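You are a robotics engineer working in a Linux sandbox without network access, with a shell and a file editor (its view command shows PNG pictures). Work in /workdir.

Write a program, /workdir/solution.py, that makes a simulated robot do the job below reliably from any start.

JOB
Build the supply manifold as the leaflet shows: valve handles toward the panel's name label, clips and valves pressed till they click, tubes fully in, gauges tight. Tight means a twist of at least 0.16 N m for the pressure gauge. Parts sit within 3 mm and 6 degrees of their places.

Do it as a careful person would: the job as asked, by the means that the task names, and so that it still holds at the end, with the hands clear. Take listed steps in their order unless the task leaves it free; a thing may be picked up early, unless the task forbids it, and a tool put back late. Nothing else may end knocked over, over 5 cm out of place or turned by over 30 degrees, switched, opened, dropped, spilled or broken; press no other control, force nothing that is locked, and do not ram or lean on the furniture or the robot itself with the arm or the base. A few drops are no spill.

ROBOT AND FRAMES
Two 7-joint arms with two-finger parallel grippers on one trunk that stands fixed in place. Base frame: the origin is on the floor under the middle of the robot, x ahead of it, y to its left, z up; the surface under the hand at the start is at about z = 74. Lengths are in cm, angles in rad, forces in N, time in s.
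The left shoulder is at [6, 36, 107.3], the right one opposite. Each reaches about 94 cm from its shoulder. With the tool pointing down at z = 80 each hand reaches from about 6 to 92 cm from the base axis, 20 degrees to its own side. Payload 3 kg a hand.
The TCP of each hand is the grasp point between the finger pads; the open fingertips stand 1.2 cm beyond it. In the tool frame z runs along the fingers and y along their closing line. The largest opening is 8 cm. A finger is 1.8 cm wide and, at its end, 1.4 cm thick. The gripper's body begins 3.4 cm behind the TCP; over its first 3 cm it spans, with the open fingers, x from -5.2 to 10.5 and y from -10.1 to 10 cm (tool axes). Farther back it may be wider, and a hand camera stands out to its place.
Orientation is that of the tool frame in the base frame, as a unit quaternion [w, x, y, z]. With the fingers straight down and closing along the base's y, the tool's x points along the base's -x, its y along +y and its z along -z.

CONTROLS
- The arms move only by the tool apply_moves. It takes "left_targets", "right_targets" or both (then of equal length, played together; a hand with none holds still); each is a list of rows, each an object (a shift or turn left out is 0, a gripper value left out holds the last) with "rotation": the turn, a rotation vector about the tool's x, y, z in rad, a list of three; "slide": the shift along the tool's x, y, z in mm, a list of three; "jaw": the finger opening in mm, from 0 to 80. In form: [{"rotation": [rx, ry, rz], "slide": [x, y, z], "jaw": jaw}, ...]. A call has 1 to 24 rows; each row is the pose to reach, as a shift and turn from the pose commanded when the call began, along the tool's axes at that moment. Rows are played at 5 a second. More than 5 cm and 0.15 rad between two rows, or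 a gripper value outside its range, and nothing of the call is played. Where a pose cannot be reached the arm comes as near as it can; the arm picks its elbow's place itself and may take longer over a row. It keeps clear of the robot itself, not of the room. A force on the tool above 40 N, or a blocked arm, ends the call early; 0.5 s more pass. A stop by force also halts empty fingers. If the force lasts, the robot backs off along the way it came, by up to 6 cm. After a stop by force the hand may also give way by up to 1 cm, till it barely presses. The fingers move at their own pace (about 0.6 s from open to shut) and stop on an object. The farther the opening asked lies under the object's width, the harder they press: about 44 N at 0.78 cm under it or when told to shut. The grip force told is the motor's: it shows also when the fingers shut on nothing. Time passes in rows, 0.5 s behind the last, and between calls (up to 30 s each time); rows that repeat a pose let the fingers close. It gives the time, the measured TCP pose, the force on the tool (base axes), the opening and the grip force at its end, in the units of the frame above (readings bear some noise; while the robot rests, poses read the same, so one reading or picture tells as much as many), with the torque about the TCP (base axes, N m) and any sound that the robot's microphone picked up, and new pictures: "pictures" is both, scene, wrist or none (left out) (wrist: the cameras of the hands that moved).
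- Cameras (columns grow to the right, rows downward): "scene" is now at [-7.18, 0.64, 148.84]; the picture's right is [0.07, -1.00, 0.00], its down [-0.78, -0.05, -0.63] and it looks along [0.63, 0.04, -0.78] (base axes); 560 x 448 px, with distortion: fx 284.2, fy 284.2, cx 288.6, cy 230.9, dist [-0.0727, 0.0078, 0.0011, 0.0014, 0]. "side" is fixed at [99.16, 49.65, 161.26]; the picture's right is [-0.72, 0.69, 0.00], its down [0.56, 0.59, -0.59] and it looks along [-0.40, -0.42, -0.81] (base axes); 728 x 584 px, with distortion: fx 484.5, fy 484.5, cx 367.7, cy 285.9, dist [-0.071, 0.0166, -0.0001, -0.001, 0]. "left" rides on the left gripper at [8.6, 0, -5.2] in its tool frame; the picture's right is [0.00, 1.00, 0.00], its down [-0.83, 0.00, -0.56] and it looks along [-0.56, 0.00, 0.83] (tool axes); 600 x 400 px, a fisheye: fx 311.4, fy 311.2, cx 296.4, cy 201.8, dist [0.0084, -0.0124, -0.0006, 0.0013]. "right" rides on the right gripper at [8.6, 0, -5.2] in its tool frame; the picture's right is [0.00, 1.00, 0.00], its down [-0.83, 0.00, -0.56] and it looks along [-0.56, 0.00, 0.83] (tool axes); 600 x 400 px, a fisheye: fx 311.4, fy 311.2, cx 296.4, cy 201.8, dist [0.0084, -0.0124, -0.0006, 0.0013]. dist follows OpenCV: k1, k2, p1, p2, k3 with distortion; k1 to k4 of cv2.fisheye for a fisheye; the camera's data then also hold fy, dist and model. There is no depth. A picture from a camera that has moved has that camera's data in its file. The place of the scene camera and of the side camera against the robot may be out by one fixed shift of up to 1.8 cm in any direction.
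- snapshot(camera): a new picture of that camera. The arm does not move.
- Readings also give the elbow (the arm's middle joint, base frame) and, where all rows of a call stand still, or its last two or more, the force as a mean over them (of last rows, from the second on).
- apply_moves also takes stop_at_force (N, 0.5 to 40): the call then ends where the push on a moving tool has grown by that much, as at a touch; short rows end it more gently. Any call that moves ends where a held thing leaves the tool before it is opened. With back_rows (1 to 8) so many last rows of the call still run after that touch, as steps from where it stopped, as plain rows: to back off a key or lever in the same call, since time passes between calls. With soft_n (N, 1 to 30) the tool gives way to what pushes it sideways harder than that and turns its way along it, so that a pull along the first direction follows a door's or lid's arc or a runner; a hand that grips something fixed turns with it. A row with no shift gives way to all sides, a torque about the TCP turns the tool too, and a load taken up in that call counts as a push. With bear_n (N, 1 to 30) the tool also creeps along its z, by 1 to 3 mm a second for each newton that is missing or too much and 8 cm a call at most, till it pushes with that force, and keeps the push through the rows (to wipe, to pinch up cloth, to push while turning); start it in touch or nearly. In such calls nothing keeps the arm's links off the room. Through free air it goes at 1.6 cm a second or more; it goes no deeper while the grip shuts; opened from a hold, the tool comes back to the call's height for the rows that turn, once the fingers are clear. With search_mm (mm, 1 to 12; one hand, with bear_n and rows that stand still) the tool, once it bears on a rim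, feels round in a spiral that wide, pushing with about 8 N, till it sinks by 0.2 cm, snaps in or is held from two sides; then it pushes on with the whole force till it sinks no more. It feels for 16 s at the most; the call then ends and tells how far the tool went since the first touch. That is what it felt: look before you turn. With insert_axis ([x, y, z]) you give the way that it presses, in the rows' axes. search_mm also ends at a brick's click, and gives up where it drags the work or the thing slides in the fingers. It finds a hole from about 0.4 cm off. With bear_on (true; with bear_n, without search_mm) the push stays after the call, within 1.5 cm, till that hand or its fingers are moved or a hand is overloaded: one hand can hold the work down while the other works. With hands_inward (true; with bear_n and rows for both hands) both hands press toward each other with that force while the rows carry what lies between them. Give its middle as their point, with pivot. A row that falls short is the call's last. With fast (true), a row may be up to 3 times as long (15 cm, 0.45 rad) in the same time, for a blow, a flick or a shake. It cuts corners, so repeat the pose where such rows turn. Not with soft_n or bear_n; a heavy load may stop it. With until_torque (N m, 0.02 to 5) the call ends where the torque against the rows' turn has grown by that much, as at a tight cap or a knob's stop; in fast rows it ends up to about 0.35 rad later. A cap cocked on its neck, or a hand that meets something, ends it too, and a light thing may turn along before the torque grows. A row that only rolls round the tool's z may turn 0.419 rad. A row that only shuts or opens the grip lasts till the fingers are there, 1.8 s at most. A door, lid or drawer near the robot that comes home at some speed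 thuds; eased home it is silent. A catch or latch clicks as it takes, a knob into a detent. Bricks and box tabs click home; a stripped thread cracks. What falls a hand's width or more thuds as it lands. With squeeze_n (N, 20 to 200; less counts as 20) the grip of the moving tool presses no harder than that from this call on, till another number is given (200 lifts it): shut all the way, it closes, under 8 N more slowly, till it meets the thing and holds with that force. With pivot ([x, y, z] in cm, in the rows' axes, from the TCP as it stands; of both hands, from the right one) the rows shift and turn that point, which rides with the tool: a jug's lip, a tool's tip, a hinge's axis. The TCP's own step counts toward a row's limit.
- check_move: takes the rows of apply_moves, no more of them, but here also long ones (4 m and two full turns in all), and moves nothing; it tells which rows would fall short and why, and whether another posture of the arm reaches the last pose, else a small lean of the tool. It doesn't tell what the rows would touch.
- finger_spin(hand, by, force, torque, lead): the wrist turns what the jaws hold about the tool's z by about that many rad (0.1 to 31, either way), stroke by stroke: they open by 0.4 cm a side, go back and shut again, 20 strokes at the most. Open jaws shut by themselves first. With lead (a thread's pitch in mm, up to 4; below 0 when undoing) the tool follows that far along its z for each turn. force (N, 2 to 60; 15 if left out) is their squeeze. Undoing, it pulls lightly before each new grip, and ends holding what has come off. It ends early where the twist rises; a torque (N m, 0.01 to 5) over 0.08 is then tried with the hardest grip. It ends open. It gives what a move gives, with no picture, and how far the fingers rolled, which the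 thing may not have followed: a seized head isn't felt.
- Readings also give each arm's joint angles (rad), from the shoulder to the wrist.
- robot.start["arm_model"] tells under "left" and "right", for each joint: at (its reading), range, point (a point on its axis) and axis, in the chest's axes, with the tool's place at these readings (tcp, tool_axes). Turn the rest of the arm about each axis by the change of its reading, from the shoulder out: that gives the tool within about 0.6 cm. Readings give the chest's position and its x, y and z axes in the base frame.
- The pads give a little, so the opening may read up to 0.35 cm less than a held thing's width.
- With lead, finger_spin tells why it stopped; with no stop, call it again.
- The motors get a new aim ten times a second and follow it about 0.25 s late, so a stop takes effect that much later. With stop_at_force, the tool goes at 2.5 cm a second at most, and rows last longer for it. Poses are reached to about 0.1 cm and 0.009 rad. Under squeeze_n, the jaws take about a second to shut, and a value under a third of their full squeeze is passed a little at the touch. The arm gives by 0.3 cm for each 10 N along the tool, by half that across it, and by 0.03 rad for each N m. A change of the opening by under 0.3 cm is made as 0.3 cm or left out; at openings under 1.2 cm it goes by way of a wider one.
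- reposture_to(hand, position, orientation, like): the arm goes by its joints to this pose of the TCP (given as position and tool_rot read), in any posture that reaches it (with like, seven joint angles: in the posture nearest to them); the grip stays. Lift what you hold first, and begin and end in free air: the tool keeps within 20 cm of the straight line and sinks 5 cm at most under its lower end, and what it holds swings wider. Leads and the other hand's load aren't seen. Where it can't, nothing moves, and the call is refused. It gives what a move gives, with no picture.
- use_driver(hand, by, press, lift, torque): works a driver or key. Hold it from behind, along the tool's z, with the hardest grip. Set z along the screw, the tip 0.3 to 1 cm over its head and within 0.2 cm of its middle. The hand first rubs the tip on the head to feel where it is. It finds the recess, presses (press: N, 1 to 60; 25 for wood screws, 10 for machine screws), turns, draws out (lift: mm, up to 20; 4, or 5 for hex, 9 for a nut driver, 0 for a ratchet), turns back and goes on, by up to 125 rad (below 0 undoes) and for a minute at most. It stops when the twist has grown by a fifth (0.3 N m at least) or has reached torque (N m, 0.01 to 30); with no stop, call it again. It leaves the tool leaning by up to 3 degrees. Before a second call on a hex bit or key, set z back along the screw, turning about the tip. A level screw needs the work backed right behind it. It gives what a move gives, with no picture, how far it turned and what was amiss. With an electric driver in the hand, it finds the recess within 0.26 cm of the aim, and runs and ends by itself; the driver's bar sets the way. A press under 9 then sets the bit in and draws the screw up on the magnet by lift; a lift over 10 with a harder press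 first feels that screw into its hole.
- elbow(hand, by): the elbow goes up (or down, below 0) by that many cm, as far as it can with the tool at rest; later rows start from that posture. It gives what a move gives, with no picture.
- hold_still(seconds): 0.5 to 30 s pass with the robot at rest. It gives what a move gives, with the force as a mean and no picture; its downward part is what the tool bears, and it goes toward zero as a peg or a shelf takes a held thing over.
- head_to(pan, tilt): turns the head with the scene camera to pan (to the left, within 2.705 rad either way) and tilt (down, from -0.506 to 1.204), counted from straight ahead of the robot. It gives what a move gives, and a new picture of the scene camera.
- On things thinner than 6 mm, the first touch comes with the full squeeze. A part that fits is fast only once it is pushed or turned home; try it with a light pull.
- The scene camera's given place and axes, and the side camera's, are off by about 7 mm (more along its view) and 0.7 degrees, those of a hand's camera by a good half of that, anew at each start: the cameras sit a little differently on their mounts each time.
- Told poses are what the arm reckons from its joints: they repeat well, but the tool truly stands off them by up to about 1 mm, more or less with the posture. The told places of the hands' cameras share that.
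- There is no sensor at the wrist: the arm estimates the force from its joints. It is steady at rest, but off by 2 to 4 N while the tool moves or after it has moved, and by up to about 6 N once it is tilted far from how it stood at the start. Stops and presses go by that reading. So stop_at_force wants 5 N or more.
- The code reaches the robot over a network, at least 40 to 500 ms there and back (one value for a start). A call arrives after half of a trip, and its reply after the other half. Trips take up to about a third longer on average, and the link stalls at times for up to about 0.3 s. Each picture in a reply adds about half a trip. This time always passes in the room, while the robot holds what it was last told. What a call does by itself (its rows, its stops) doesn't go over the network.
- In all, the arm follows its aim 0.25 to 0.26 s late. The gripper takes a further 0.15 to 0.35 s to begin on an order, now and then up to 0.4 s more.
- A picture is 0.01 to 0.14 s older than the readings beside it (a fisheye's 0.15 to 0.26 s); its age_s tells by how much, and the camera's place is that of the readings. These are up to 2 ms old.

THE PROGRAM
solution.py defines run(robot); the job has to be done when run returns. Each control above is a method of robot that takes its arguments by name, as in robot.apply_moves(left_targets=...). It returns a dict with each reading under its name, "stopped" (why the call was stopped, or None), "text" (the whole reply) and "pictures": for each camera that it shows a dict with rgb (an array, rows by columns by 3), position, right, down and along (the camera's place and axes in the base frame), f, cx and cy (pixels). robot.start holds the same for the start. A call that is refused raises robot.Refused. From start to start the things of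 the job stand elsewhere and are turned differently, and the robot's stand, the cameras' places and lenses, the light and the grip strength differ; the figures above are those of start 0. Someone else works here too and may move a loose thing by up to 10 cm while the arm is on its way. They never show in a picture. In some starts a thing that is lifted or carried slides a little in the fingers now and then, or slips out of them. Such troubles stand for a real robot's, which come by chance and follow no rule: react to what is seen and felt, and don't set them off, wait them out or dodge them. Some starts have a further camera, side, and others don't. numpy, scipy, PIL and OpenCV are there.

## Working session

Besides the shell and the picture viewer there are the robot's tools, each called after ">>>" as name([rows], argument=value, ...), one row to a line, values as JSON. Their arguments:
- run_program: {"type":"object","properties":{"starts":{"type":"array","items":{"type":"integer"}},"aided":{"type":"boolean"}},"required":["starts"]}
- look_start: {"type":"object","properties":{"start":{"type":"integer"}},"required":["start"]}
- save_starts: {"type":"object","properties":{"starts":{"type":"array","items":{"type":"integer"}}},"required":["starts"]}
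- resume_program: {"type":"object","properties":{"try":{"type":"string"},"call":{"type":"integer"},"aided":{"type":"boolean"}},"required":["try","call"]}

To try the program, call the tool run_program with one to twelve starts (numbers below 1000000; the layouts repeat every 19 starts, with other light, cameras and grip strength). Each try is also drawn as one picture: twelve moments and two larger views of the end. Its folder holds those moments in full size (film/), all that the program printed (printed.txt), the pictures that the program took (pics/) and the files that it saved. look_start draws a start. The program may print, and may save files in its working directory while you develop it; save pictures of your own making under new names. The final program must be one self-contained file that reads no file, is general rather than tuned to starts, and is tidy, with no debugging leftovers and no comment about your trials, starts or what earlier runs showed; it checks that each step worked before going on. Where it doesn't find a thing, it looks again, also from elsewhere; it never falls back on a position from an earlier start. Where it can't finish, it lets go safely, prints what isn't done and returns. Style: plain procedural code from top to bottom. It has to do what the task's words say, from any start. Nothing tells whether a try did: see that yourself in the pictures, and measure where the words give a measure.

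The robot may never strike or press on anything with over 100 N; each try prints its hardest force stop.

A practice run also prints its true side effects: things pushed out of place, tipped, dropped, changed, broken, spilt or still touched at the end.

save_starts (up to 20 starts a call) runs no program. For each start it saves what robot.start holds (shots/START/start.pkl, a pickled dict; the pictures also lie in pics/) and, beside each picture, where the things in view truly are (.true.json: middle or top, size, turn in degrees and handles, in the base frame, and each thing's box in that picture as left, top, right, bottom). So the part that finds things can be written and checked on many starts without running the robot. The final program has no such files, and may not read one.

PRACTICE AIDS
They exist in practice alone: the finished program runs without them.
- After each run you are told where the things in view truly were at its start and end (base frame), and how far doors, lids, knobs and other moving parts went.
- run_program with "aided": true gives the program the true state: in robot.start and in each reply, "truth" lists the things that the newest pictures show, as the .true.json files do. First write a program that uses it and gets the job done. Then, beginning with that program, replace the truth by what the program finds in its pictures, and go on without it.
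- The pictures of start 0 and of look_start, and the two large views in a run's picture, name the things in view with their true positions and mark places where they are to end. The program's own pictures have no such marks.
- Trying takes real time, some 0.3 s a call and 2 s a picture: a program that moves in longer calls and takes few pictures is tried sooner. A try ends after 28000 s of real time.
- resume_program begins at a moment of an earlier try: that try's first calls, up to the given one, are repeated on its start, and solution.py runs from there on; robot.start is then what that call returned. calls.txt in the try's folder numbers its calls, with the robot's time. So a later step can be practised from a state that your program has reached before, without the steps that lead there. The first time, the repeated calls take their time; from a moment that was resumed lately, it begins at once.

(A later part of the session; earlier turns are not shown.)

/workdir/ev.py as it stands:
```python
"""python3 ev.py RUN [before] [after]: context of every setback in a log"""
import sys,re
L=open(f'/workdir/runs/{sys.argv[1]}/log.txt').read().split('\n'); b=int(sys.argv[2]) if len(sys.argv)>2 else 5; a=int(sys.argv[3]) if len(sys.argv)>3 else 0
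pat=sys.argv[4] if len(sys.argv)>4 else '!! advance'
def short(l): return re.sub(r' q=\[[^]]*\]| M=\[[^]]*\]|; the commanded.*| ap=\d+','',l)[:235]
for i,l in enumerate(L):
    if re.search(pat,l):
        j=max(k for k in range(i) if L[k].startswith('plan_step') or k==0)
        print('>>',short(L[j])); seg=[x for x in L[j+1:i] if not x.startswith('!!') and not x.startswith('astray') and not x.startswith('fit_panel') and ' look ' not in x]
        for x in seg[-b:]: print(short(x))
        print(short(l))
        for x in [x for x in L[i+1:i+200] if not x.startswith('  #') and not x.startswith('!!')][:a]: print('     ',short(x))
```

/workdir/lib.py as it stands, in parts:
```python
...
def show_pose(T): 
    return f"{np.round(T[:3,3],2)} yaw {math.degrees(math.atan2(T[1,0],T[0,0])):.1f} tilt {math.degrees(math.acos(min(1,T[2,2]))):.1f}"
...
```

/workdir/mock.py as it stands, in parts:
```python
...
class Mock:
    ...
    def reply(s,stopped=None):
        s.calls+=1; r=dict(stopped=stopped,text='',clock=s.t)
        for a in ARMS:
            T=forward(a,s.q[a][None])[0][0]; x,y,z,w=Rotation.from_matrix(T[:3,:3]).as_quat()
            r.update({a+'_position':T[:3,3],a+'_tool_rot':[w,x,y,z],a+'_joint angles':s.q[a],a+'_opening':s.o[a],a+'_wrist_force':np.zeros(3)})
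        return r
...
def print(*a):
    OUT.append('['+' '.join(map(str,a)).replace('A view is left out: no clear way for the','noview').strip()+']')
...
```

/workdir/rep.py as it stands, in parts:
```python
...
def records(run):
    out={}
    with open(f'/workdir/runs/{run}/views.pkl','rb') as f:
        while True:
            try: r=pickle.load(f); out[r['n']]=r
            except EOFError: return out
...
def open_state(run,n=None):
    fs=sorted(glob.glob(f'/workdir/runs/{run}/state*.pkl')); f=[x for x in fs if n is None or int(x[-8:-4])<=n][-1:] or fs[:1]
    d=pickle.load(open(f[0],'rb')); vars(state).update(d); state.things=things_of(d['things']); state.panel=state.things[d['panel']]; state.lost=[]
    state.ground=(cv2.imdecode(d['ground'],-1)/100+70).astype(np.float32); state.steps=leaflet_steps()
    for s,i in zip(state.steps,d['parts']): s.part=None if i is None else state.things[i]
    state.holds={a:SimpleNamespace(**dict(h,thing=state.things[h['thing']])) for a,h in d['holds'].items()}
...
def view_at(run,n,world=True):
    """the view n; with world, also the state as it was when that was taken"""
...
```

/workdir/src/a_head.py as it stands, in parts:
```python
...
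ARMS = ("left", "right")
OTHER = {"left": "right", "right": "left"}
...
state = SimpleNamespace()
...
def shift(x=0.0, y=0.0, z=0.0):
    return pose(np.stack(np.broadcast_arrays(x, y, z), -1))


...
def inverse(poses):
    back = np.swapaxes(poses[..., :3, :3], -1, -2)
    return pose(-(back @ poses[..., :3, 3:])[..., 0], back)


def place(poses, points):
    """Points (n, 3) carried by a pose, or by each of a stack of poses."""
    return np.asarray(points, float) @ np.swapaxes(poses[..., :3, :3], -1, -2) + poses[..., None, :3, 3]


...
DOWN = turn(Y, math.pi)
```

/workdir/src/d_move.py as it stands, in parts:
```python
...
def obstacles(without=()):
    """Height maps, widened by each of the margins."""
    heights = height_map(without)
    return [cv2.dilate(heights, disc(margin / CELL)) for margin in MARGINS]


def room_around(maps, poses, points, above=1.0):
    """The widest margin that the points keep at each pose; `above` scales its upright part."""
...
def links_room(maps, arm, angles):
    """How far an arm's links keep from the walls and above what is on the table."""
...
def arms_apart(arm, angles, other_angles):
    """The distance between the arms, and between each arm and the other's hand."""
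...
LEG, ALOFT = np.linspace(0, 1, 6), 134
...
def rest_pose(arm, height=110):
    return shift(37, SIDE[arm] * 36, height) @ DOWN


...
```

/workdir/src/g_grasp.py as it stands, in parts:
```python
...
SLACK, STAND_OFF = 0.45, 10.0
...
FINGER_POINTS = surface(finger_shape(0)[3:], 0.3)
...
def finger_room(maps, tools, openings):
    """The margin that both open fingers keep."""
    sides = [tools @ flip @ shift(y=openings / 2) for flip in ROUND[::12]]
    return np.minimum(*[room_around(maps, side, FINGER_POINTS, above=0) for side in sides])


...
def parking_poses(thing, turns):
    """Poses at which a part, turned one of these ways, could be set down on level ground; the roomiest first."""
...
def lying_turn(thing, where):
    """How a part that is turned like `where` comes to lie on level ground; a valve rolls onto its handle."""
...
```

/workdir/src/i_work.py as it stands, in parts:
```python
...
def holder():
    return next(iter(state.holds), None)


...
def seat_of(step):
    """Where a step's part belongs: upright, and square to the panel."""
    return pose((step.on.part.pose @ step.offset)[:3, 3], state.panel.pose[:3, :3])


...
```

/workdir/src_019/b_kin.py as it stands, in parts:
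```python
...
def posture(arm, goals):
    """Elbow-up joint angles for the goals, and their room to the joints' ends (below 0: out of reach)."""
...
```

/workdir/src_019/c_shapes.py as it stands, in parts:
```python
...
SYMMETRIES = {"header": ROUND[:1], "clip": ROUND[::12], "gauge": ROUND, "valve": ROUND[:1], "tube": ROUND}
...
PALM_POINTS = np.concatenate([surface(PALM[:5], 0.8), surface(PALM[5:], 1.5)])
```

```bash
cd /workdir && cat src/f_find.py | sed -n 1,301p
```

```text
# ---------------------------------------------------------------- finding things

def find_table(view):
    """Finds the green table top in a picture from the head; there are walls at its left and behind it."""
    xs, ys = np.meshgrid(np.arange(15, 150.0), np.arange(-115, 115.0), indexing="ij")
    spots = project(view, np.stack([xs, ys, np.full_like(xs, TABLE)], -1))
    red, green, _ = np.moveaxis(sample(cv2.blur(view.light, (3, 3)), *spots), -1, 0)
    patches = ndimage.label(ndimage.binary_opening((sample(view.shares[..., 0], *spots) > 90) & (green > 1.15 * red)))[0]
    top = (patches > 0) & (np.bincount(patches.ravel())[patches] > 400)
    if top.sum() < 3000:
        return False
    state.front, state.back = xs[top.sum(1) > 20][0, 0], xs[top].max()
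    state.right, state.left = ys[0, top.sum(0) > 20][[0, -1]]
    state.middle = (state.left + state.right) / 2
    state.table = np.array([box(((state.front + state.back) / 2, state.middle, TABLE - 1),
                                (state.back - state.front, state.left - state.right, 2), "green")], SOLID)
    return True


def find_leaflet(view):
    """Finds the white leaflet, which leans back on its stand, in a picture from the head."""
    rim = np.array([(0, side, height) for side in (-21, 21) for height in np.linspace(2, 28, 8)]
                   + [(0, side, height) for side in np.linspace(-19, 19, 10) for height in (0, 30)])
    inward = np.where(np.abs(rim[:, 1:2]) > 20, -np.sign(rim[:, 1:2]) * Y, np.sign(15 - rim[:, 2:]) * Z)
    white = cv2.GaussianBlur(view.shares[..., COLOURS.index("white")], (0, 0), 1)
    spots = shift(*np.meshgrid(np.arange(state.front + 20, state.back - 10), state.middle + np.arange(-40, 41)), TABLE)
    found = []
    for yaw in turn(Z, np.linspace(-0.5, 0.5, 21)):
        poses = spots.reshape(-1, 4, 4) @ yaw @ turn(Y, LEAN)
        inner, outer = (sample(white, *project(view, place(poses, rim + way * inward))).mean(1) for way in (1, -1.5))
        found.append(((inner - outer).max(), poses[(inner - outer).argmax()]))
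    contrast, where = max(found, key=lambda entry: entry[0])
    return [new_thing("leaflet", None, where)] if contrast > 60 else []


VOXEL = 0.4
SIGHTS = [Z] + [(turn(Z, step * math.pi / 3 + lean) @ turn(Y, lean))[:3, 2] for lean in (0.4, 0.7) for step in range(6)]


def evidence(views):
    """For a grid of places over the table, how often the views show each material there."""
    corner = np.array([state.front - 3, state.right, TABLE + VOXEL / 2])
    counts = (155, int((state.left - state.right) / VOXEL), 23)
    grid = (np.float32(corner) + VOXEL * np.stack(np.indices(counts, np.float32), -1)).reshape(-1, counts[2], 3)
    shares = np.zeros((len(COLOURS), len(grid), counts[2]), np.float32)
    for view in views:
        distance = norm(grid[:, 5] - camera_pose(view)[:3, 3])
        free = open_pixels(view)
        near = np.nonzero((distance < 58) & (sample(free, *project(view, grid[:, 5].reshape(counts[:2] + (3,)))).ravel() > 0))[0]
        shown = view.shares * free[..., None]
        for part in np.array_split(near, 8) if len(near) > 8 else ():
            weight = (30 / np.maximum(distance[part], 25)).astype(np.float32) ** 2
            shares[:, part] += np.moveaxis(sample(shown, *project(view, grid[part])), -1, 0) * weight[:, None]
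    seen = shares.sum(0) / 255
    shares /= 255 * (seen + 0.1)
    return SimpleNamespace(corner=corner, shares=shares.reshape(-1, *counts), seen=seen.reshape(counts))


def flat_guesses(volume, kind):
    """Poses at which a wooden slab's rim stands out from the green table, the likeliest first."""
    half = shape_of(kind, None)["solids"]["half"][0]
    green, wood = volume.shares[:2, :, :, int(2 * half[2] / VOXEL)]
    offsets = VOXEL * np.stack(np.mgrid[-55:56, -55:56], -1)
    yaws, scores = turn(Z, np.arange(0, math.pi, 0.04)), []
    for yaw in yaws:
        beyond = (np.abs(offsets @ yaw[:2, :2]) - half[:2]).max(-1)
        kernel = -np.sign(beyond) * (np.abs(beyond) < 1.5)
        scores.append(cv2.filter2D(wood - green, -1, kernel / np.abs(kernel).sum()))
    best, scores = np.argmax(scores, 0), np.max(scores, 0)
    peaks = np.argwhere((scores == ndimage.maximum_filter(scores, 9)) & (scores > 0.15))
    for cell in sorted(map(tuple, peaks), key=lambda cell: -scores[cell]):
        for flip in ROUND[::12]:
            yield shift(*volume.corner[:2] + VOXEL * np.array(cell), TABLE) @ yaws[best[cell]] @ flip, scores[cell]


def resting_poses(kind):
    """The ways that a thing may stand or lie on the table, on a board, across its edge or on the panel."""
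    lying, levels = turn(X, math.pi / 2), (0, BOARD / 2, BOARD, PANEL)
    turns = {"header": turn(X, np.array([0, 0.5, -0.5, math.pi / 2, -math.pi / 2])),
             "clip": [np.eye(4), turn(X, 0.3), turn(Y, 0.5), turn(Y, math.pi / 2)],
             "gauge": [np.eye(4), turn(X, math.pi), lying, turn(X, 1.0)],
             "valve": [np.eye(4), *turn(Y, math.pi / 2) @ turn(Z, np.array([0.5, 0.1, -0.4, -1.0, -1.57]))],
             "tube": [np.eye(4), lying]}[kind]
    lowest = [place(turned, shape_of(kind, "red")["dense"])[:, 2].min() for turned in turns]
    return [moved(turned, (TABLE + level - low) * Z) for turned, low in zip(turns, lowest) for level in levels]


@functools.lru_cache(None)
def signatures(kind, colour):
    """For each resting pose and each material: places round the thing, and the evidence to expect there."""
    shape, chance, found = shape_of(kind, colour), np.random.default_rng(0), []
    for rest in resting_poses(kind):
        solids, marks = placed(rest, shape["solids"]), {}
        for material in set(solids["colour"]) - {len(COLOURS) - 1}:
            points = surface(solids[solids["colour"] == material], 2 * shape["spacing"])
            points = points[(points[:, 2] > TABLE) & (points[:, 2] < TABLE + 8.5)]
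            if len(points):
                points = chance.choice(points, 96) + chance.normal(0, [0.7, 0.7, 0.4], (96, 3)) * shape["spacing"] * 4
                points[:, 2] = TABLE + VOXEL * (np.clip((points[:, 2] - TABLE) // VOXEL, 0, 22) + 0.5)
                first = [cast(solids, points + 40 * sight, np.tile(-sight, (96, 1)))[1] for sight in SIGHTS]
                expected = np.mean([(index >= 0) & (solids["colour"][index] == material) for index in first], 0)
                if expected.std() > 0.08:
                    marks[material] = points, expected.astype(np.float32)
        found.append((rest, marks))
    return found


def agreement(observed, expected):
    """Concordance of each row with the expected values: 1 when alike, 0 when unrelated."""
    mean = observed.mean(1)
    spread = (observed * observed).mean(1) - mean ** 2 + expected.var() + (mean - expected.mean()) ** 2
    return 2 * (observed @ (expected - expected.mean())) / len(expected) / spread


def guesses(volume, kind, colour, taken):
    """Poses at which the evidence looks like the thing, the likeliest first; `taken` marks places to pass over."""
    size = shape_of(kind, colour)["size"]
    stride = 1 if size < 8 else 2
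    yaws = turn(Z, np.linspace(0, 2 * math.pi, math.ceil(6.3 * size), endpoint=False))
    counts = volume.seen.shape
    poses, scores = [], []
    for rest, marks in signatures(kind, colour):
        level = min(int((rest[2, 3] - TABLE) / VOXEL), 22)
        filled = volume.shares[list(marks), :, :, level].sum(0)
        cells = stride * np.argwhere(((filled > 0.45) & ~taken[:, :, level])[::stride, ::stride])
        starts = (cells @ [counts[1] * counts[2], counts[2]])[:, None]
        for yaw in yaws if len(cells) else ():
            score = 0
            for material, (points, expected) in marks.items():
                steps = np.rint((place(yaw, points) - volume.corner * Z) / VOXEL).astype(int)
                steps = steps @ [counts[1] * counts[2], counts[2], 1]
                score = score + agreement(volume.shares[material].take(starts + steps, mode="clip"), expected) / len(marks)
            best = np.argsort(-score)[:60]
            poses.append(moved(yaw @ rest, np.pad(volume.corner[:2] + VOXEL * cells[best], ((0, 0), (0, 1)))))
            scores.append(score[best])
    if not poses:
        return
    poses, scores = np.concatenate(poses), np.concatenate(scores)
    order = np.argsort(-scores)[:(scores > 0.2).sum()]
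    poses, scores, twins = poses[order], scores[order], combinations(either_way_up(kind), SYMMETRIES[kind])
    while len(poses):
        yield poses[0], scores[0]
        near = np.nonzero(norm(poses[:, :3, 3] - poses[0, :3, 3]) < max(1.6, size / 4))[0]
        alike = np.einsum("nij,sij->ns", poses[near, :3, :3], (poses[0] @ twins)[:, :3, :3]).max(1) > 2.6
        poses, scores = np.delete(poses, near[alike], 0), np.delete(scores, near[alike])


def best_views(views, thing, count):
    """The nearest views that have the thing in sight."""
    points = place(thing.pose, thing.points[::7])
    worth = [in_sight(view, points).mean() / norm(view.told[:3, 3] - thing.pose[:3, 3]) for view in views]
    return [views[index] for index in np.argsort(worth)[::-1][:count] if worth[index] > 0]


def standing():
    """The known things that no hand carries."""
    return [thing for thing in state.things if not among(thing, [hold.thing for hold in state.holds.values()])]


def neighbours(thing, reach=12):
    return [other for other in standing()
            if other is not thing and norm(other.pose[:3, 3] - thing.pose[:3, 3]) < thing.size + other.size + reach]


def overlap(thing, other):
    """How deep two things reach into each other."""
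    if norm(other.pose[:3, 3] - thing.pose[:3, 3]) > thing.size + other.size:
        return 0.0
    points = np.concatenate([thing.points, thing.solids["pose"][:, :3, 3]])
    return -distance_to(placed(other.pose, other.solids), place(thing.pose, points)).min()


def perched(thing, other):
    """Whether a part stands upright on the panel's pins, or on what is mounted."""
    return (other.mounted or other.kind == "panel") and abs(thing.pose[2, 2]) > 0.98 and thing.pose[2, 3] > TABLE + 6


def flat_prior(thing, give=3.0):
    """The prior of a panel or a board: it lies flat on the table."""
    flat = shift(*thing.pose[:2, 3], TABLE) @ turn(Z, math.atan2(thing.pose[1, 0], thing.pose[0, 0]))
    return prior(thing, flat, flat, [give, give, 0.03, 0.001, 0.001, give / 12])


def swing_to(axis, goal):
    """The least turn that takes an axis to a direction."""
    across = np.cross(axis, goal)
    return spin(unit(across) * math.atan2(norm(across), axis @ goal))


def levelled(thing, where):
    """The turn nearest to `where` in which a part rests on level ground."""
    turned = pose(rotation=where[:3, :3])
    axis = turned[:3, 2] if thing.kind in ("valve", "tube", "gauge") else turned[:3, np.abs(turned[2, :3]).argmax()]
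    if abs(axis[2]) > 0.75 or thing.kind in ("clip", "header"):
        return swing_to(axis, np.sign(axis[2]) * Z) @ turned
    return turned if thing.kind == "gauge" else swing_to(axis, unit(axis * [1, 1, 0])) @ turned


def resting_prior(thing, give=0.5):
    """The prior of a loose part; where the ground under it is level, it rests squarely on that."""
    points, centre = place(thing.pose, thing.dense), thing.pose[:3, 3]
    under = floor_map()[cells_of(points)]
    if under.max() > TABLE + PANEL + 0.3:
        return prior(thing, thing.pose, shift(*centre), [give, give, 0.1] + [0.05] * 3)
    leaning = any(other.kind in PARTS and overlap(thing, other) > -0.15 for other in neighbours(thing, 0))
    if leaning or under[norm(points[:, :2] - centre[:2]) < 0.5].min() < under.max() - 0.05 and not on_peg(thing):
        lifted = moved(thing.pose, Z * np.clip((under - points[:, 2]).max() - 0.1, 0, 0.3))
        return prior(thing, lifted, shift(*centre), [give, give, 0.2] + [0.15] * 3)
    turned, ground = levelled(thing, thing.pose), TABLE + BOARD if on_peg(thing) else under.max()
    body = thing.dense[thing.dense[:, 1] > -1.4] if thing.kind == "valve" else thing.dense
    flat = moved(turned, np.append(centre[:2], ground - place(turned, body)[:, 2].min()))
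    if thing.kind in ("valve", "tube", "gauge") and abs(flat[2, 2]) < 0.75:
        return prior(thing, flat, frame(flat[:3, 3], Z, flat[:3, 2]), [give, give, 0.04, 0.3, 0.02, 0.2])
    return prior(thing, flat, shift(*flat[:3, 3]), [give, give, 0.02, 0.004, 0.004, 0.2])


def on_peg(thing):
    upright = thing.kind in ("valve", "tube", "gauge") and abs(thing.pose[2, 2]) > 0.95
    return upright and any(norm(peg - thing.pose[:2, 3]) < 0.6 for peg in state.pegs)


def floor_map():
    """The height of what the parts lie on."""
    return height_map([thing for thing in state.things if thing.kind in PARTS and not thing.mounted])


def mark_pegs():
    """Enters the boards' pegs in the ground; the parts that stand on them tell which way round a board lies."""
    tubes = [thing.pose[:2, 3] for thing in state.things if thing.kind == "tube"]
    for board in (thing for thing in state.things if thing.kind == "board" and tubes):
        ways = [place(board.pose, PEGS * [across, along, 1])[:, :2] for across in (1, -1) for along in (1, -1)]
        state.pegs += list(max(ways, key=lambda pegs: (cdist(pegs, tubes) < 0.8).sum()))
    for peg in state.pegs:
        points = surface(np.array([rod((*peg, TABLE + BOARD), 0.65, 2 * PEG)], SOLID), CELL / 2)
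        np.maximum.at(state.ground, cells_of(points), points[:, 2].astype(np.float32))


def settle(views, thing, reaches):
    """Fits one thing to the views and notes how well they bear it out."""
    views = best_views(views, thing, 8)
    nudges = [view.nudge for view in views]
    flat = [flat_prior(thing)] if thing.kind in ("panel", "board") else []
    thing.support, thing.border = support(refine(views, [thing], neighbours(thing), reaches, flat))
    for view, nudge in zip(views, nudges):
        view.nudge = nudge


def occupied(volume):
    """The voxels that known things fill."""
    taken = np.zeros(volume.seen.shape, bool)
    for thing in state.things:
        cells = np.rint((place(thing.pose, thing.dense) - volume.corner) / VOXEL).astype(int)
        taken[tuple(cells[((cells >= 0) & (cells < taken.shape)).all(1)].T)] = True
    return ndimage.binary_fill_holes(ndimage.binary_dilation(taken)) | cloth(volume)[..., None]


def cloth(volume):
    """Where the red rag lies: red that is broader than any part."""
    red = (volume.shares[COLOURS.index("red"), :, :, 1:6].mean(2) > 0.4).astype(np.uint8)
    return cv2.dilate(cv2.erode(cv2.morphologyEx(red, cv2.MORPH_CLOSE, disc(2)), disc(8)), disc(15)) > 0


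def mark_cloth(volume):
    spots = volume.corner[:2] + VOXEL * np.argwhere(cloth(volume))
    covered = np.zeros(CELLS, np.uint8)
    covered[cells_of(spots)] = 1
    state.ground = np.maximum(state.ground, cv2.dilate(covered, disc(2)) * np.float32(TABLE + 5))


def find(volume, views, kind, wanted, hints=()):
    """Adds things of a kind to the known things: at most `wanted` of each colour. `hints` are poses to try first."""
    reaches = (7, 5, 3, 3, 2) if kind in PARTS else (14, 10, 7, 4, 3)
    taken, tried = occupied(volume), []
    for colour, count in wanted.items():
        offered = guesses(volume, kind, colour, taken) if kind in PARTS else flat_guesses(volume, kind)
        for where, score in itertools.chain(((hint, 0.3) for hint in hints), itertools.islice(offered, 12 + 8 * count)):
            sure = pick_apart([thing for thing in tried if thing.support > SURE and thing.colour == colour], wanted)
            if len(sure) == count and score < 0.85 * min(other.score for other in sure):
                break
            thing = new_thing(kind, colour, where)
            settle(views, thing, reaches)
            thing.score = score
            if kind in REVERSIBLE and thing.pose[2, 2] < 0:
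                thing.pose = thing.pose @ FLIP
            solid = [other for other in state.things if not perched(thing, other)]
            if thing.support > LIKELY and all(overlap(thing, other) < 0.5 for other in solid):
                tried.append(thing)
    state.things += pick_apart(tried, wanted)


SURE, LIKELY = 0.55, 0.35


def pick_apart(things, wanted):
    """The best borne out of the things that do not claim the same place."""
    kept = []
    for thing in sorted(things, key=lambda thing: -thing.support - 0.3 * thing.score):
        if (sum(other.colour == thing.colour for other in kept) < wanted[thing.colour]
                and all(overlap(thing, other) < 0.4 for other in kept)):
            kept.append(thing)
    return kept
```

```bash
cd /workdir && export OMP_NUM_THREADS=1 OPENBLAS_NUM_THREADS=1 && cat > t30.py <<'E'
from rep import *
import sys
run,n=sys.argv[1],int(sys.argv[2]); R=records(run); m=max(k for k in R if k<=n); v=view_at(run,m); open_state(run,n); state.reply.update({a+'_opening':3.8 for a in ARMS})
arm=holder(); h=state.holds[arm]; step=[s for s in state.steps if not s.part][0]; maps=obstacles()
print(arm,h.width,np.round(h.grasp,2),show_pose(h.thing.pose), 'seat',show_pose(seat_of(step)))
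T=seat_of(step)@SYMMETRIES[h.thing.kind]@h.grasp
for back in (0,2,4): print(finger_room(maps,T@shift(z=-back),np.full(len(T),h.width+SLACK)),room_around(maps,T@shift(z=-back),PALM_POINTS))
a,r=posture(arm,T); print(a,r,links_room(maps,arm,a),arms_apart(arm,a,posture(OTHER[arm],rest_pose(OTHER[arm],ALOFT)[None])[0]))
print('lean',np.arccos(-T[:,2,2]),T[:,2,1], 'failed',[(a,np.round(w[:3,3],1)) for a,w in state.failed])
rests = [lying_turn(h.thing, h.thing.pose), lying_turn(h.thing, DOWN @ inverse(h.grasp)), np.eye(4)]
poses, costs = parking_poses(h.thing, rests); print(len(poses))
poses, costs = poses[:6000:3], costs[:6000:3]; T=poses@h.grasp
print(np.unique(finger_room(maps,T,np.full(len(T),h.width+2*SLACK)),return_counts=True), np.unique(room_around(maps,T,PALM_POINTS),return_counts=True))
print(place(T[0]@shift(y=h.width/2+SLACK),FINGER_POINTS)[:,2].min(), T[0])
E
python3 t30.py 020_start389 282; python3 t30.py 020_start398 326; grep -n "not gripped" runs/020_start388/log.txt | head -3
```

```text
right 1.8000000000000005 [[-0.   -1.   -0.    0.03]
 [-1.    0.   -0.   -0.04]
 [ 0.    0.   -1.    0.64]
 [ 0.    0.    0.    1.  ]] [ 59.52 -32.92  79.49] yaw -53.0 tilt 0.2 seat [ 64.86 -24.72  80.41] yaw -89.2 tilt 0.0
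[0. 0.] [2. 2.]
[2. 2.] [2. 2.]
[2. 2.] [2. 2.]
[[ 0.18803227  0.55362391  0.          2.02564551  0.008841    0.5619442   0.16947676]
 [ 0.18943973  0.55604274  0.          2.02068618 -0.00775956  0.56592027 -2.95667682]] [1.01122449 0.69106318] [9.26855    9.26852637] [45.48380278 45.44886491]
lean [0.00475927 0.00425827] [0.00473783 0.00424771] failed []
15978
(array([0.]), array([2000])) (array([0. , 0.1, 0.3, 0.6, 1. , 2. ]), array([279,  62,  69, 150, 508, 932]))
74.03543601827629 [[-1.          0.00000017 -0.00007576 71.45789432]
 [-0.00000017  0.99998991  0.00449277 40.47266131]
 [ 0.00007576  0.00449277 -0.9999899  75.22942684]
 [ 0.          0.          0.          1.        ]]
right 1.8000000000000005 [[ 0.01 -1.    0.03  0.01]
 [-1.   -0.01 -0.   -0.07]
 [ 0.   -0.03 -1.    0.65]
 [ 0.    0.    0.    1.  ]] [59.7  -4.06 97.73] yaw -5.0 tilt 87.8 seat [67.75 -6.39 80.41] yaw -7.7 tilt 0.0
[0. 0.] [1. 2.]
[2. 2.] [2. 2.]
[2. 2.] [2. 2.]
[[ 0.44899117  0.74867181  0.          1.66786327 -0.02926665  0.70414437 -0.9702236 ]
 [ 0.44467845  0.7668703   0.          1.62218806  0.02723741  0.77413036  2.12527107]] [ 0.97920819 -0.04833107] [9.27759221 9.27755036] [38.44613202 38.31220682]
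lean [0.0284616  0.02856392] [-0.02811579 -0.02823832] failed [('left', array([32.6,  5.6, 95.7])), ('left', array([32.5,  5.7, 95.7]))]
20182
(array([0. , 0.6, 1. , 2. ]), array([1249,    1,    9,  741])) (array([0. , 0.1, 0.3, 0.6, 1. , 2. ]), array([ 761,    7,    6,   46,  136, 1044]))
73.96209054521941 [[ -0.9999906   -0.00006111  -0.00433656  46.92843424]
 [  0.00006111   0.99960295  -0.02817706 -45.00986535]
 [  0.00433656  -0.02817706  -0.99959354  75.24468322]
 [  0.           0.           0.           1.        ]]
343:!! bring_within_grasp: the clip is not gripped in a way that suits its place
344:!! advance: the clip is not gripped in a way that suits its place
```

```bash
cd /workdir && for r in 381 392 397 398; do echo "=== $r"; python3 ev.py 020_start$r 9 0 "push_from_above: DONE" | cut -c1-260; done
```

```text
=== 381
>> plan_step: 0.9s cost 7.3 clip at [ 40.26 -20.74  74.89] r[ 16.1  88.9 -16. ] left w5.80 grasp [-0.71  0.   -0.71] r[ 68.9  -0.  166.3] lean 45 way ('[-0.  0.  1.] r[-127.3  127.3   -0. ]', 1.6) mounting True goal [69.42 -5.59 80.38] r[
  #272 549.0 apply r 2r [-0.1  0.3  3.6] 0.0 j-1  -> p=[69.36, -5.53, 82.25] F=[-0.6, -0.6, 5.6] o=0.0 g=27.5 | 
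  #273 550.3 apply r 2r [0.  0.4 3.6] 0.0 j-1  -> p=[69.37, -5.53, 82.25] F=[-2.6, -1.7, 10.9] o=0.0 g=26.9 | 
  #274 551.6 apply r 2r [0.2 0.7 3.6] 0.0 j-1  -> p=[69.36, -5.53, 82.25] F=[-3.4, -2.8, 17.5] o=0.0 g=27.8 | 
  #275 552.8 apply r 2r [0.4 0.8 3.6] 0.0 j-1  -> p=[69.36, -5.53, 82.25] F=[-3.4, -2.1, 23.5] o=0.0 g=26.5 | 
  #276 554.1 apply r 2r [0.3 0.8 3.6] 0.0 j-1  -> p=[69.36, -5.53, 82.24] F=[-5.9, -3.3, 28.9] o=0.0 g=27.1 | 
  #277 555.3 apply r 2r [0.4 1.1 1.2] 0.0 j-1  -> p=[69.36, -5.53, 82.25] F=[-4.0, -3.1, 30.1] o=0.0 g=27.1 | 
  #278 556.5 apply r 2r [  0.3   0.5 -11. ] 0.0 j-1  -> p=[69.32, -5.55, 82.25] F=[-9.0, -2.4, 11.6] o=0.9 g=3.7 | stopped in row 2 (right hand): the force on the tool passed its limit at 40 N (the readings are from after the stop)
  #279 557.8 apply r 2r [ 0.2  1.2 -4.3] 0.0 j-1  -> p=[69.16, -5.58, 82.69] F=[1.2, -0.6, -2.2] o=0.0 g=0.1 | 
  #280 559.9 apply r 6r [ -0.1  -0.6 -40. ] 0.0 j-1  -> p=[69.15, -5.59, 86.7] F=[1.5, 0.7, -1.1] o=0.0 g=0.1 | 
push_from_above: DONE
=== 392
>> plan_step: 0.5s cost 8.4 clip at [ 58.34 -41.42  74.89] r[-70.5 -68.5 -70.5] right w5.80 grasp [ 1.41  0.   -0.35] r[-90.   -0.  155.9] lean 30 way ('[-0.   0.   0.7] r[-127.3  127.3   -0. ]', 2.6) mounting True goal [49.97  3.41 80.39
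  #256 420.9 apply l 2r [-0.5  0.4  0.1] 0.0 j-1  -> p=[49.93, 3.4, 81.25] F=[3.2, -1.2, 0.7] o=1.71 g=36.1 | 
fit_held: clip sup 0.65 moved in tool [ 0.03 -0.01 -0.04] r[ 0.2  0.3 -0.7] now [49.9   3.47 80.47] r[  0.6  -0.5 179.6] T?
  #258 423.4 apply l 5r [0. 0. 0.] 0.0 j27.0  -> p=[49.93, 3.4, 81.24] F=[-1.54, -0.51, 0.66] o=2.72 g=0.0 | 
  #259 425.5 apply l 7r [  0.   0. -50.] 0.0 j-1  -> p=[49.78, 3.46, 86.23] F=[0.0, 1.7, 0.2] o=2.72 g=0.1 | 
sits_on_seat: True sup 0.77/67 off [ 0.02 -0.03  0.02] r[-0.7 -0.4 -0. ] T? panel T[err [-0.11  0.11  0.03] dyaw -0 tilt 0/0 z 77.4]
  #261 427.5 apply l 2r [0.1 0.6 9.9] 0.02 j0.0  -> p=[49.81, 3.43, 85.21] F=[-0.1, 1.1, 0.4] o=0.0 g=27.2 | 
  #262 431.1 apply l 15r [ 0.4  0.3 35.7] 0.0 j-1 {'stop_at_force': 8} -> p=[49.81, 3.4, 82.29] F=[-0.1, 1.7, -0.5] o=0.0 g=27.7 | stopped in row 15 (left hand): the force on the tool changed by as much as was asked
  #263 431.8 apply l 2r [ 0.1 -0.   3.6] 0.0 j-1  -> p=[49.74, 3.38, 82.24] F=[1.6, 1.6, 1.3] o=0.0 g=0.1 | stopped in row 1 (left hand): the force on the tool passed its limit at 121 N (the readings are from after the stop)
  #264 433.6 apply l 6r [  0.    0.1 -40. ] 0.0 j-1  -> p=[49.83, 3.46, 86.27] F=[-0.2, 0.8, 1.4] o=0.0 g=0.0 | 
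push_from_above: DONE
=== 397
>> plan_step: 1.5s cost 9.2 clip at [45.85 25.88 74.89] r[-87.5  55.4  87.5] left w1.18 grasp [-0.97  0.94  0.  ] r[61.5 80.2 80.2] lean 15 way ('[0.35 0.   0.61] r[-173.9   -0.    46.6]', 1.9) mounting True goal [45.35 -9.77 80.41] r[  0
fit_held: clip sup 0.56 moved in tool [-0.01 -0.   -0.01] r[-0.3 -0.7  0.4] now [45.28 -9.63 80.4 ] r[  0.5   0.9 -89.6] T[err [-0.01  0.02  0.12] dyaw -180 tilt 1/177 z 80.5]
  #303 511.2 apply r 5r [0. 0. 0.] 0.0 j67.0  -> p=[45.19, -9.99, 80.98] F=[2.32, -1.01, -0.95] o=6.75 g=0.1 | 
  #304 513.2 apply r 7r [  0.  -0. -50.] 0.0 j-1  -> p=[45.27, -12.71, 85.17] F=[-0.5, 0.1, -2.6] o=6.75 g=0.0 | 
sits_on_seat: True sup 0.91/63 off [ 0.03 -0.05  0.02] r[-0.   0.9  0.1] T[err [-0.04 -0.02  0.01] dyaw -179 tilt 1/180 z 80.4] panel T[err [-0.    0.05  0.01] dyaw -0 tilt 0/0 z 77.4]
  #306 515.7 apply r 7r [-26.1  -0.3  16.7] 0.58 j0.0  -> p=[45.23, -9.59, 85.22] F=[-0.2, -1.9, -2.0] o=0.0 g=32.6 | 
  #307 519.3 apply r 15r [ 0.3 -0.1 36.2] 0.01 j-1 {'stop_at_force': 8} -> p=[45.29, -9.67, 82.28] F=[-0.7, 0.1, -0.7] o=0.0 g=32.4 | stopped in row 15 (right hand): the force on the tool changed by as much as was asked
  #308 520.4 apply r 2r [-0.3  0.1  3.6] 0.0 j-1  -> p=[45.04, -9.67, 82.79] F=[-2.5, 0.2, -2.2] o=0.19 g=0.0 | stopped in row 2 (right hand): the force on the tool passed its limit at 184 N (the readings are from after the stop)
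  #309 522.7 apply r 6r [  0.2  -0.3 -40. ] 0.0 j-1  -> p=[45.08, -9.69, 86.2] F=[-1.1, 0.1, -1.7] o=0.0 g=0.0 | 
  #310 523.8 apply r 2r [-0.2  0.4 -5.9] 0.01 j-1  -> p=[45.07, -9.61, 86.77] F=[-1.4, -0.4, -2.4] o=0.0 g=0.1 | 
push_from_above: DONE
=== 398
>> plan_step: 0.6s cost 7.2 clip at [41.83 30.18 74.9 ] r[-126.2   -2.2 -126.3] right w5.80 grasp [ 1.1   0.   -0.18] r[-90.   -0.  155.9] lean 30 way ('[-0.    0.    0.85] r[127.3 127.3   0. ]', 2.5) mounting True goal [67.69 -6.49 80.41
  #294 544.9 apply l 15r [ 0.1  0.8 36.2] 0.0 j-1 {'stop_at_force': 8} -> p=[67.72, -6.51, 82.22] F=[1.2, -0.2, 0.3] o=0.0 g=32.5 | stopped in row 15 (left hand): the force on the tool changed by as much as was asked
  #295 546.0 apply l 2r [-0.2  0.4  3.6] 0.0 j-1  -> p=[67.8, -6.49, 82.24] F=[0.5, 1.1, 7.0] o=0.0 g=32.4 | 
  #296 547.2 apply l 2r [-0.1  0.3  3.6] 0.0 j-1  -> p=[67.83, -6.5, 82.23] F=[-3.4, 2.9, 12.7] o=0.0 g=32.8 | 
  #297 548.3 apply l 2r [ 0.  -0.3  3.6] 0.0 j-1  -> p=[67.83, -6.5, 82.23] F=[-4.4, 4.7, 19.1] o=0.0 g=32.2 | 
  #298 549.4 apply l 2r [ 0.3 -0.6  3.6] 0.0 j-1  -> p=[67.83, -6.5, 82.23] F=[-5.5, 4.0, 23.7] o=0.0 g=32.5 | 
  #299 550.5 apply l 2r [ 0.1 -0.7  3.6] 0.0 j-1  -> p=[67.82, -6.5, 82.23] F=[-5.7, 5.3, 29.9] o=0.0 g=32.7 | 
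  #300 551.6 apply l 2r [ 0.3 -0.8  0.9] 0.0 j-1  -> p=[67.82, -6.5, 82.23] F=[-3.3, 4.8, 30.7] o=0.0 g=31.9 | 
  #301 552.9 apply l 2r [  0.3  -0.3 -11.1] 0.0 j-1  -> p=[67.79, -6.49, 82.24] F=[1.9, 1.2, 0.0] o=0.0 g=0.0 | stopped in row 2 (left hand): the force on the tool passed its limit at 42 N (the readings are from after the stop)
  #302 554.8 apply l 6r [ -0.1  -0.  -40. ] 0.0 j-1  -> p=[67.75, -6.45, 86.17] F=[1.2, 0.7, -1.2] o=0.0 g=0.1 | 
push_from_above: DONE
```

```bash
cd /workdir && python3 st.py '020_start*' clip | cut -c1-230 | head -70; cat st.py
```

```text
381 #127 clip l err [-0.06  0.02  0.05] 80.53/-0! 80.51/8 80.50/15 80.40/23* 80.40/1 |  sup 0.84  [-0.02 -0.01 -0.  ] r[0.3 1.1 0.5]  T[err [-0.08 -0.05 -0.01]  tilt 1/0 z 80.4]
381 #149 clip l err [-0.13  0.04  0.02] 81.19/1! S80.52/7 80.52/8 80.51/13 80.49/19 80.42/24* 80.42/8 80.42/1 80.42/1 80.42/0 |  sup 0.71  [ 0.01 -0.01 -0.01] r[0.5 0.3 0.3]  T[err [-0.17  0.05 -0.02]  tilt 0/0 z 80.4]
381 #206 clip l  54.45/-1! S53.54/6 53.50/10 53.49/18 53.49/26 53.40/31* 53.38/-1 53.38/-1 |  sup 0.29  [ 0.2  -0.09 -0.23] r[0.4 6.3 0.6]  DOUBT T?
381 #251 clip r  80.41/-1 80.43/5 80.43/13 80.43/18 80.43/26 80.43/29 80.42/29 80.40/10 80.40/4 80.40/3 80.40/1 |  sup 0.73  [-0.03 -0.01 -0.  ] r[-0.3 -0.1 -0.5]  T?
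381 #311 clip r  80.57/5 80.56/12 80.55/17 80.43/23* 80.43/7 80.43/3 80.43/1 80.43/1 |  sup 0.68  [-0.   -0.02 -0.  ] r[0.2 0.4 0.2]  T?
386 #138 clip l err [-0.07 -0.03  0.03] 80.51/6 80.49/14 80.38/18* 80.38/4 80.38/3 |  sup 0.86  [-0.03 -0.   -0.02] r[0.4 0.1 0.2]  T[err [-0.03 -0.02 -0.  ]  tilt 1/0 z 80.4]
386 #161 clip l err [-0.06  0.01  0.09] 80.52/3! 80.48/11 80.36/16* 80.36/2 |  sup 0.95  [ 0. -0.  0.] r[-0.1  2.2  0.1]  T[err [-0.08  0.02  0.01]  tilt 2/1 z 80.4]
386 #186 clip r  80.50/5 80.50/10 80.48/17 80.38/21* 80.38/7 80.37/2 80.37/1 |  sup 0.85  [ 0.    0.   -0.01] r[ 0.1 -1.   0.1]  T?
386 #228 clip l  80.48/3! 80.45/11 80.36/17* 80.35/1 |  sup 0.96  [-0.02  0.    0.  ] r[-0.1  0.2  0.1]  T?
389 #172 clip l err [-0.11 -0.04 -0.12] 80.56/3 80.54/10 80.52/15 80.42/20* 80.41/5 80.41/2 |  sup 0.76  [ 0.02 -0.    0.03] r[ 0.1 -0.8  0.3]  T[err [-0.09 -0.01 -0.07]  tilt 0/0 z 80.4]
389 #199 clip r err [-0.06  0.03  0.01] 80.58/1! 80.57/6 80.55/13 80.44/18* 80.44/5 80.44/1 |  sup 0.77  [ 0.   -0.   -0.01] r[-0.4  0.1  0.1]  T[err [-0.04 -0.   -0.05]  tilt 0/0 z 80.4]
389 #241 clip r  80.51/3 80.50/8 80.48/14 80.38/20* 80.38/6 80.38/1 |  sup 0.83  [-0.03  0.02 -0.01] r[-0.2  0.5 -0.1]  T?
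390 #135 clip l err [-0.05  0.01 -0.03] 80.53/6 80.52/11 80.51/16 80.42/21* 80.42/7 80.42/5 |  sup 0.79  [ 0.05  0.01 -0.  ] r[-0.3 -2.4 -0.9]  T[err [ 0.02 -0.   -0.01]  tilt 2/0 z 80.4]
390 #163 clip r  80.56/7 80.55/13 80.46/22* 80.46/4 |  sup 0.75  [ 0.   -0.01  0.02] r[ 0.5 -0.1  0.5]  T?
390 #184 clip r err [-0.09 -0.03 -0.02] 81.15/1! S80.52/8 80.50/9 80.49/14 80.39/20* 80.39/6 80.39/3 80.39/-1 |  sup 0.87  [0.   0.01 0.01] r[0.4 0.2 0.1]  T[err [-0.11 -0.04 -0.02]  tilt 1/0 z 80.4]
390 #254 clip l  80.33/-1! 80.30/6 80.19/13* 80.19/1 |  sup 0.70  [-0.03 -0.   -0.02] r[-0.1  0.4  0.4]  DOUBT T?
392 #151 clip r err [-0.06  0.07  0.01] 80.48/2 80.46/9 80.37/14* 80.37/4 80.37/0 |  sup 0.45  [ 0.01  0.   -0.01] r[ 0.4 -1.9  0.3]  DOUBT T[err [-0.05  0.07 -0.04]  tilt 2/0 z 80.4]
392 #175 clip l err [0.03 0.06 0.01] 80.56/1! 80.54/8 80.53/14 80.40/20* 80.40/5 80.40/3 |  sup 0.93  [-0.01  0.   -0.01] r[0.4 0.1 0.7]  T[err [ 0.    0.01 -0.  ]  tilt 0/0 z 80.4]
392 #202 clip r  80.59/3 80.58/10 80.57/13 80.55/19 80.44/22* 80.44/9 80.44/4 80.43/1 |  sup 0.78  [-0.05 -0.   -0.01] r[0.6 0.4 0. ]  T?
392 #245 clip l  80.47/3 80.47/11 80.48/19 80.47/27 80.47/32 80.46/33 80.42/10 80.43/0 80.43/1 80.44/1 |  sup 0.65  [ 0.03 -0.01 -0.04] r[ 0.2  0.3 -0.7]  T?
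392 #293 clip r  80.58/2! 80.56/9 80.43/12* 80.43/4 80.43/1 |  sup 0.84  [0.01 0.   0.01] r[-0.   0.5 -0.5]  T?
393 #125 clip l  80.59/4 80.57/11 80.56/15 80.45/20* 80.45/7 80.45/6 80.45/4 |  sup 0.88  [-0.05  0.    0.  ] r[0.2 2.4 0.4]  T?
393 #158 clip l  81.18/1! S80.59/7 80.57/9 80.55/16 80.44/21* 80.44/6 80.44/2 |  sup 0.56  [ 0.01 -0.01 -0.01] r[ 0.1 -0.7 -0. ]  T?
393 #183 clip l err [-0.    0.06 -0.03] 81.20/3! S80.54/8 80.52/8 80.50/13 80.40/18* 80.40/8 80.40/4 |  sup 0.78  [ 0.02  0.02 -0.01] r[-0.3 -0.  -0.1]  T[err [-0.05  0.06 -0.02]  tilt 1/0 z 80.4]
393 #211 clip l err [-0.14 -0.   -0.04] 80.55/2! 80.53/10 80.54/17 80.44/24* 80.45/3 80.45/1 80.45/2 |  sup 0.98  [-0.03 -0.    0.01] r[ 0.1  1.4 -0. ]  T[err [-0.11  0.02 -0.05]  tilt 1/0 z 80.4]
394 #132 clip r  80.51/-1! 80.49/8 80.48/14 80.40/23* 80.40/3 80.40/2 |  sup 0.81  [-0.   -0.01 -0.  ] r[-0.2  0.6 -0.1]  T?
394 #158 clip r  80.55/0! 80.54/8 80.53/13 80.52/18 80.45/22* 80.45/8 80.45/4 80.45/1 80.45/2 |  sup 0.89  [ 0.01 -0.02 -0.  ] r[0.2 0.  0.1]  T?
394 #201 clip l err [ 0.01 -0.    0.09] 80.50/5 80.47/11 80.38/18* 80.38/4 80.38/1 80.38/1 |  sup 0.93  [-0.04  0.   -0.  ] r[-0.2  1.4  0.3]  T[err [-0.01  0.01  0.01]  tilt 2/0 z 80.4]
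394 #242 clip r err [-0.07  0.07 -0.01] 80.54/5 80.53/10 80.44/15* 80.44/7 80.44/4 |  sup 0.70  [-0.01 -0.01 -0.  ] r[ 0.1 -0.7  0.3]  T[err [-0.08  0.02 -0.03]  tilt 0/0 z 80.4]
395 #133 clip r  80.50/5 80.48/14 80.47/19 80.39/22* 80.39/7 80.39/2 80.39/1 |  sup 0.72  [-0.02  0.   -0.  ] r[0.  0.6 0.4]  T?
395 #163 clip l err [-0.05 -0.1   0.  ] 80.57/0! 80.55/8 80.53/15 80.43/20* 80.44/6 80.44/3 |  sup 0.86  [ 0.   -0.01  0.01] r[0.5 0.4 0.1]  T[err [-0.07 -0.08 -0.05]  tilt 0/0 z 80.4]
395 #215 clip r  80.52/6 80.50/12 80.38/16* 80.38/5 80.38/0 |  sup 0.90  [-0.03  0.   -0.  ] r[ 0.3  0.9 -0.1]  T?
395 #297 clip r err [-0.06  0.01 -0.01] 80.55/1! 80.54/11 80.42/17* 80.42/-1 |  sup 0.87  [ 0.04  0.01 -0.02] r[-0.4  0.4 -0.1]  T[err [ 0.07 -0.02 -0.03]  tilt 1/0 z 80.4]
396 #136 clip l err [-0.05  0.04  0.02] 80.55/6 80.53/13 80.42/16* 80.42/6 80.41/2 |  sup 0.69  [ 0.03 -0.06 -0.05] r[ 0.3 -0.3  0.6]  T[err [ 0.03  0.04 -0.06]  tilt 1/0 z 80.4]
396 #158 clip r  81.34/1! S80.66/8 80.63/9 80.61/13 80.57/19 80.49/24* 80.49/8 80.49/4 80.49/2 |  sup 0.90  [-0.04 -0.   -0.01] r[-0.3  0.3  0.4]  T?
396 #185 clip l err [-0.01 -0.    0.04] 80.55/2! 80.52/9 80.50/15 80.41/21* 80.41/6 80.41/2 |  sup 0.85  [ 0.14  0.   -0.05] r[ 2.4 -2.7  2.2]  T[err [ 0.03 -0.09 -0.1 ]  tilt 4/0 z 80.4]
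396 #213 clip r  81.14/1! S80.57/6 80.55/5 80.44/12* 80.44/5 |  sup 0.69  [ 0.04 -0.   -0.02] r[ 0.1  0.6 -0.1]  T?
397 #177 clip l err [-0.03 -0.05 -0.04] 80.57/1! 80.53/10 80.51/17 80.41/23* 80.42/4 80.42/1 |  sup 0.93  [-0.04  0.03  0.  ] r[0.4 1.8 1. ]  T[err [-0.09 -0.04 -0.04]  tilt 2/0 z 80.4]
397 #201 clip l  80.51/6 80.49/14 80.38/18* 80.38/6 80.38/2 |  sup 0.83  [ 0. -0. -0.] r[ 0.1  0.5 -0. ]  T?
397 #227 clip r  80.53/2! 80.51/9 80.51/15 80.42/22* 80.42/3 80.42/0 |  sup 0.92  [ 0.01 -0.02  0.03] r[0.1 0.8 0.2]  T?
397 #294 clip r err [0.04 0.01 0.05] 80.43/5 80.42/14 80.42/23 80.41/33 80.40/32 80.39/1 80.39/-1 |  sup 0.56  [-0.01 -0.   -0.01] r[-0.3 -0.7  0.4]  T[err [-0.01  0.02  0.12]  tilt 1/177 z 80.5]
397 #340 clip r err [0.03 0.05 0.05] 80.51/1! 80.48/11 80.47/18 80.38/24* 80.38/2 |  sup 0.51  [ 0.01  0.   -0.1 ] r[ 0.1 -2.6 -0. ]  T[err [-0.03  0.1  -0.09]  tilt 2/0 z 80.4]
398 #155 clip r  81.63/0! S80.68/7* |  sup 0.35  [ 0.21  0.08 -0.14] r[-0.5  5.5  0.1]  DOUBT T?
398 #175 clip r  81.17/0! S80.51/6 80.49/7 80.48/12 80.47/18 80.37/21* 80.37/8 80.37/4 80.37/2 |  sup 0.88  [-0.04  0.   -0.02] r[-0.1  0.8  0.1]  T?
398 #231 clip l err [ 0.   -0.03 -0.03] 81.22/1! S80.54/7 80.53/9 80.52/15 80.43/23* 80.43/2 |  sup 0.47  [ 0.63 -0.03  0.19] r[ -0.1 -38.8   0.1]  DOUBT T[err [ 0.12 -0.08  0.01]  tilt 38/0 z 80.4]
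398 #275 clip l err [-0.03  0.04  0.05] 80.43/1 80.43/7 80.41/15 80.41/21 80.41/26 80.41/30 80.41/31 80.43/12 80.38/3 80.38/2 80.42/0 |  sup 0.78  [ 0.02  0.   -0.  ] r[ 0.3 -0.1 -0.1]  T[err [ 0.04  0.03 -0.02]  tilt 0/180 z 80.4
"""python3 st.py RUNGLOB kind: one line per insertion"""
import sys,re,glob,numpy as np
np.set_printoptions(suppress=True,legacy='1.25')
for f in sorted(glob.glob(f'/workdir/runs/{sys.argv[1]}/log.txt')):
    L=open(f).read().split('\n')
    for i,l in enumerate(L):
        if l.startswith('line_up: DONE'):
            fh=[x for x in L[:i] if x.startswith('fit_held')][-1]; kind=fh.split()[1]
            if kind not in sys.argv[2:]: continue
            arm=[x for x in L[:i] if ' apply ' in x][-1]; z0=float(re.search(r'p=\[.*?, .*?, (.*?)\]',arm)[1]); zt=float(re.search(r' z ([\d.]+)\]',fh)[1]) if ' z ' in fh else np.nan
            ze=float(re.search(r'now \[\s*\S+\s+\S+\s+([\d.]+)',fh)[1])
            out=[]; 
            for x in L[i+1:i+40]:
                if x.startswith('fit_held'): out.append('| '+re.sub(r'moved in tool|now.*?r\[.*?\]|fit_held: \w+|dyaw \S+','',x)); break
                m=re.search(r'p=\[.*?, .*?, (.*?)\] F=\[(.*?), (.*?), (.*?)\]',x)
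                if m: out.append(('S' if 'search_mm' in x else '')+f"{float(m[1])-z0+ze:.2f}/{float(m[4]):.0f}"+('*' if 'snap' in x else '')+('!' if 'changed by' in x else ''))
            print(f.split('start')[1][:3],arm.split()[0],kind,arm.split()[3],(re.search(r'err \[.*?\]',fh) or [''])[0],' '.join(out))
```

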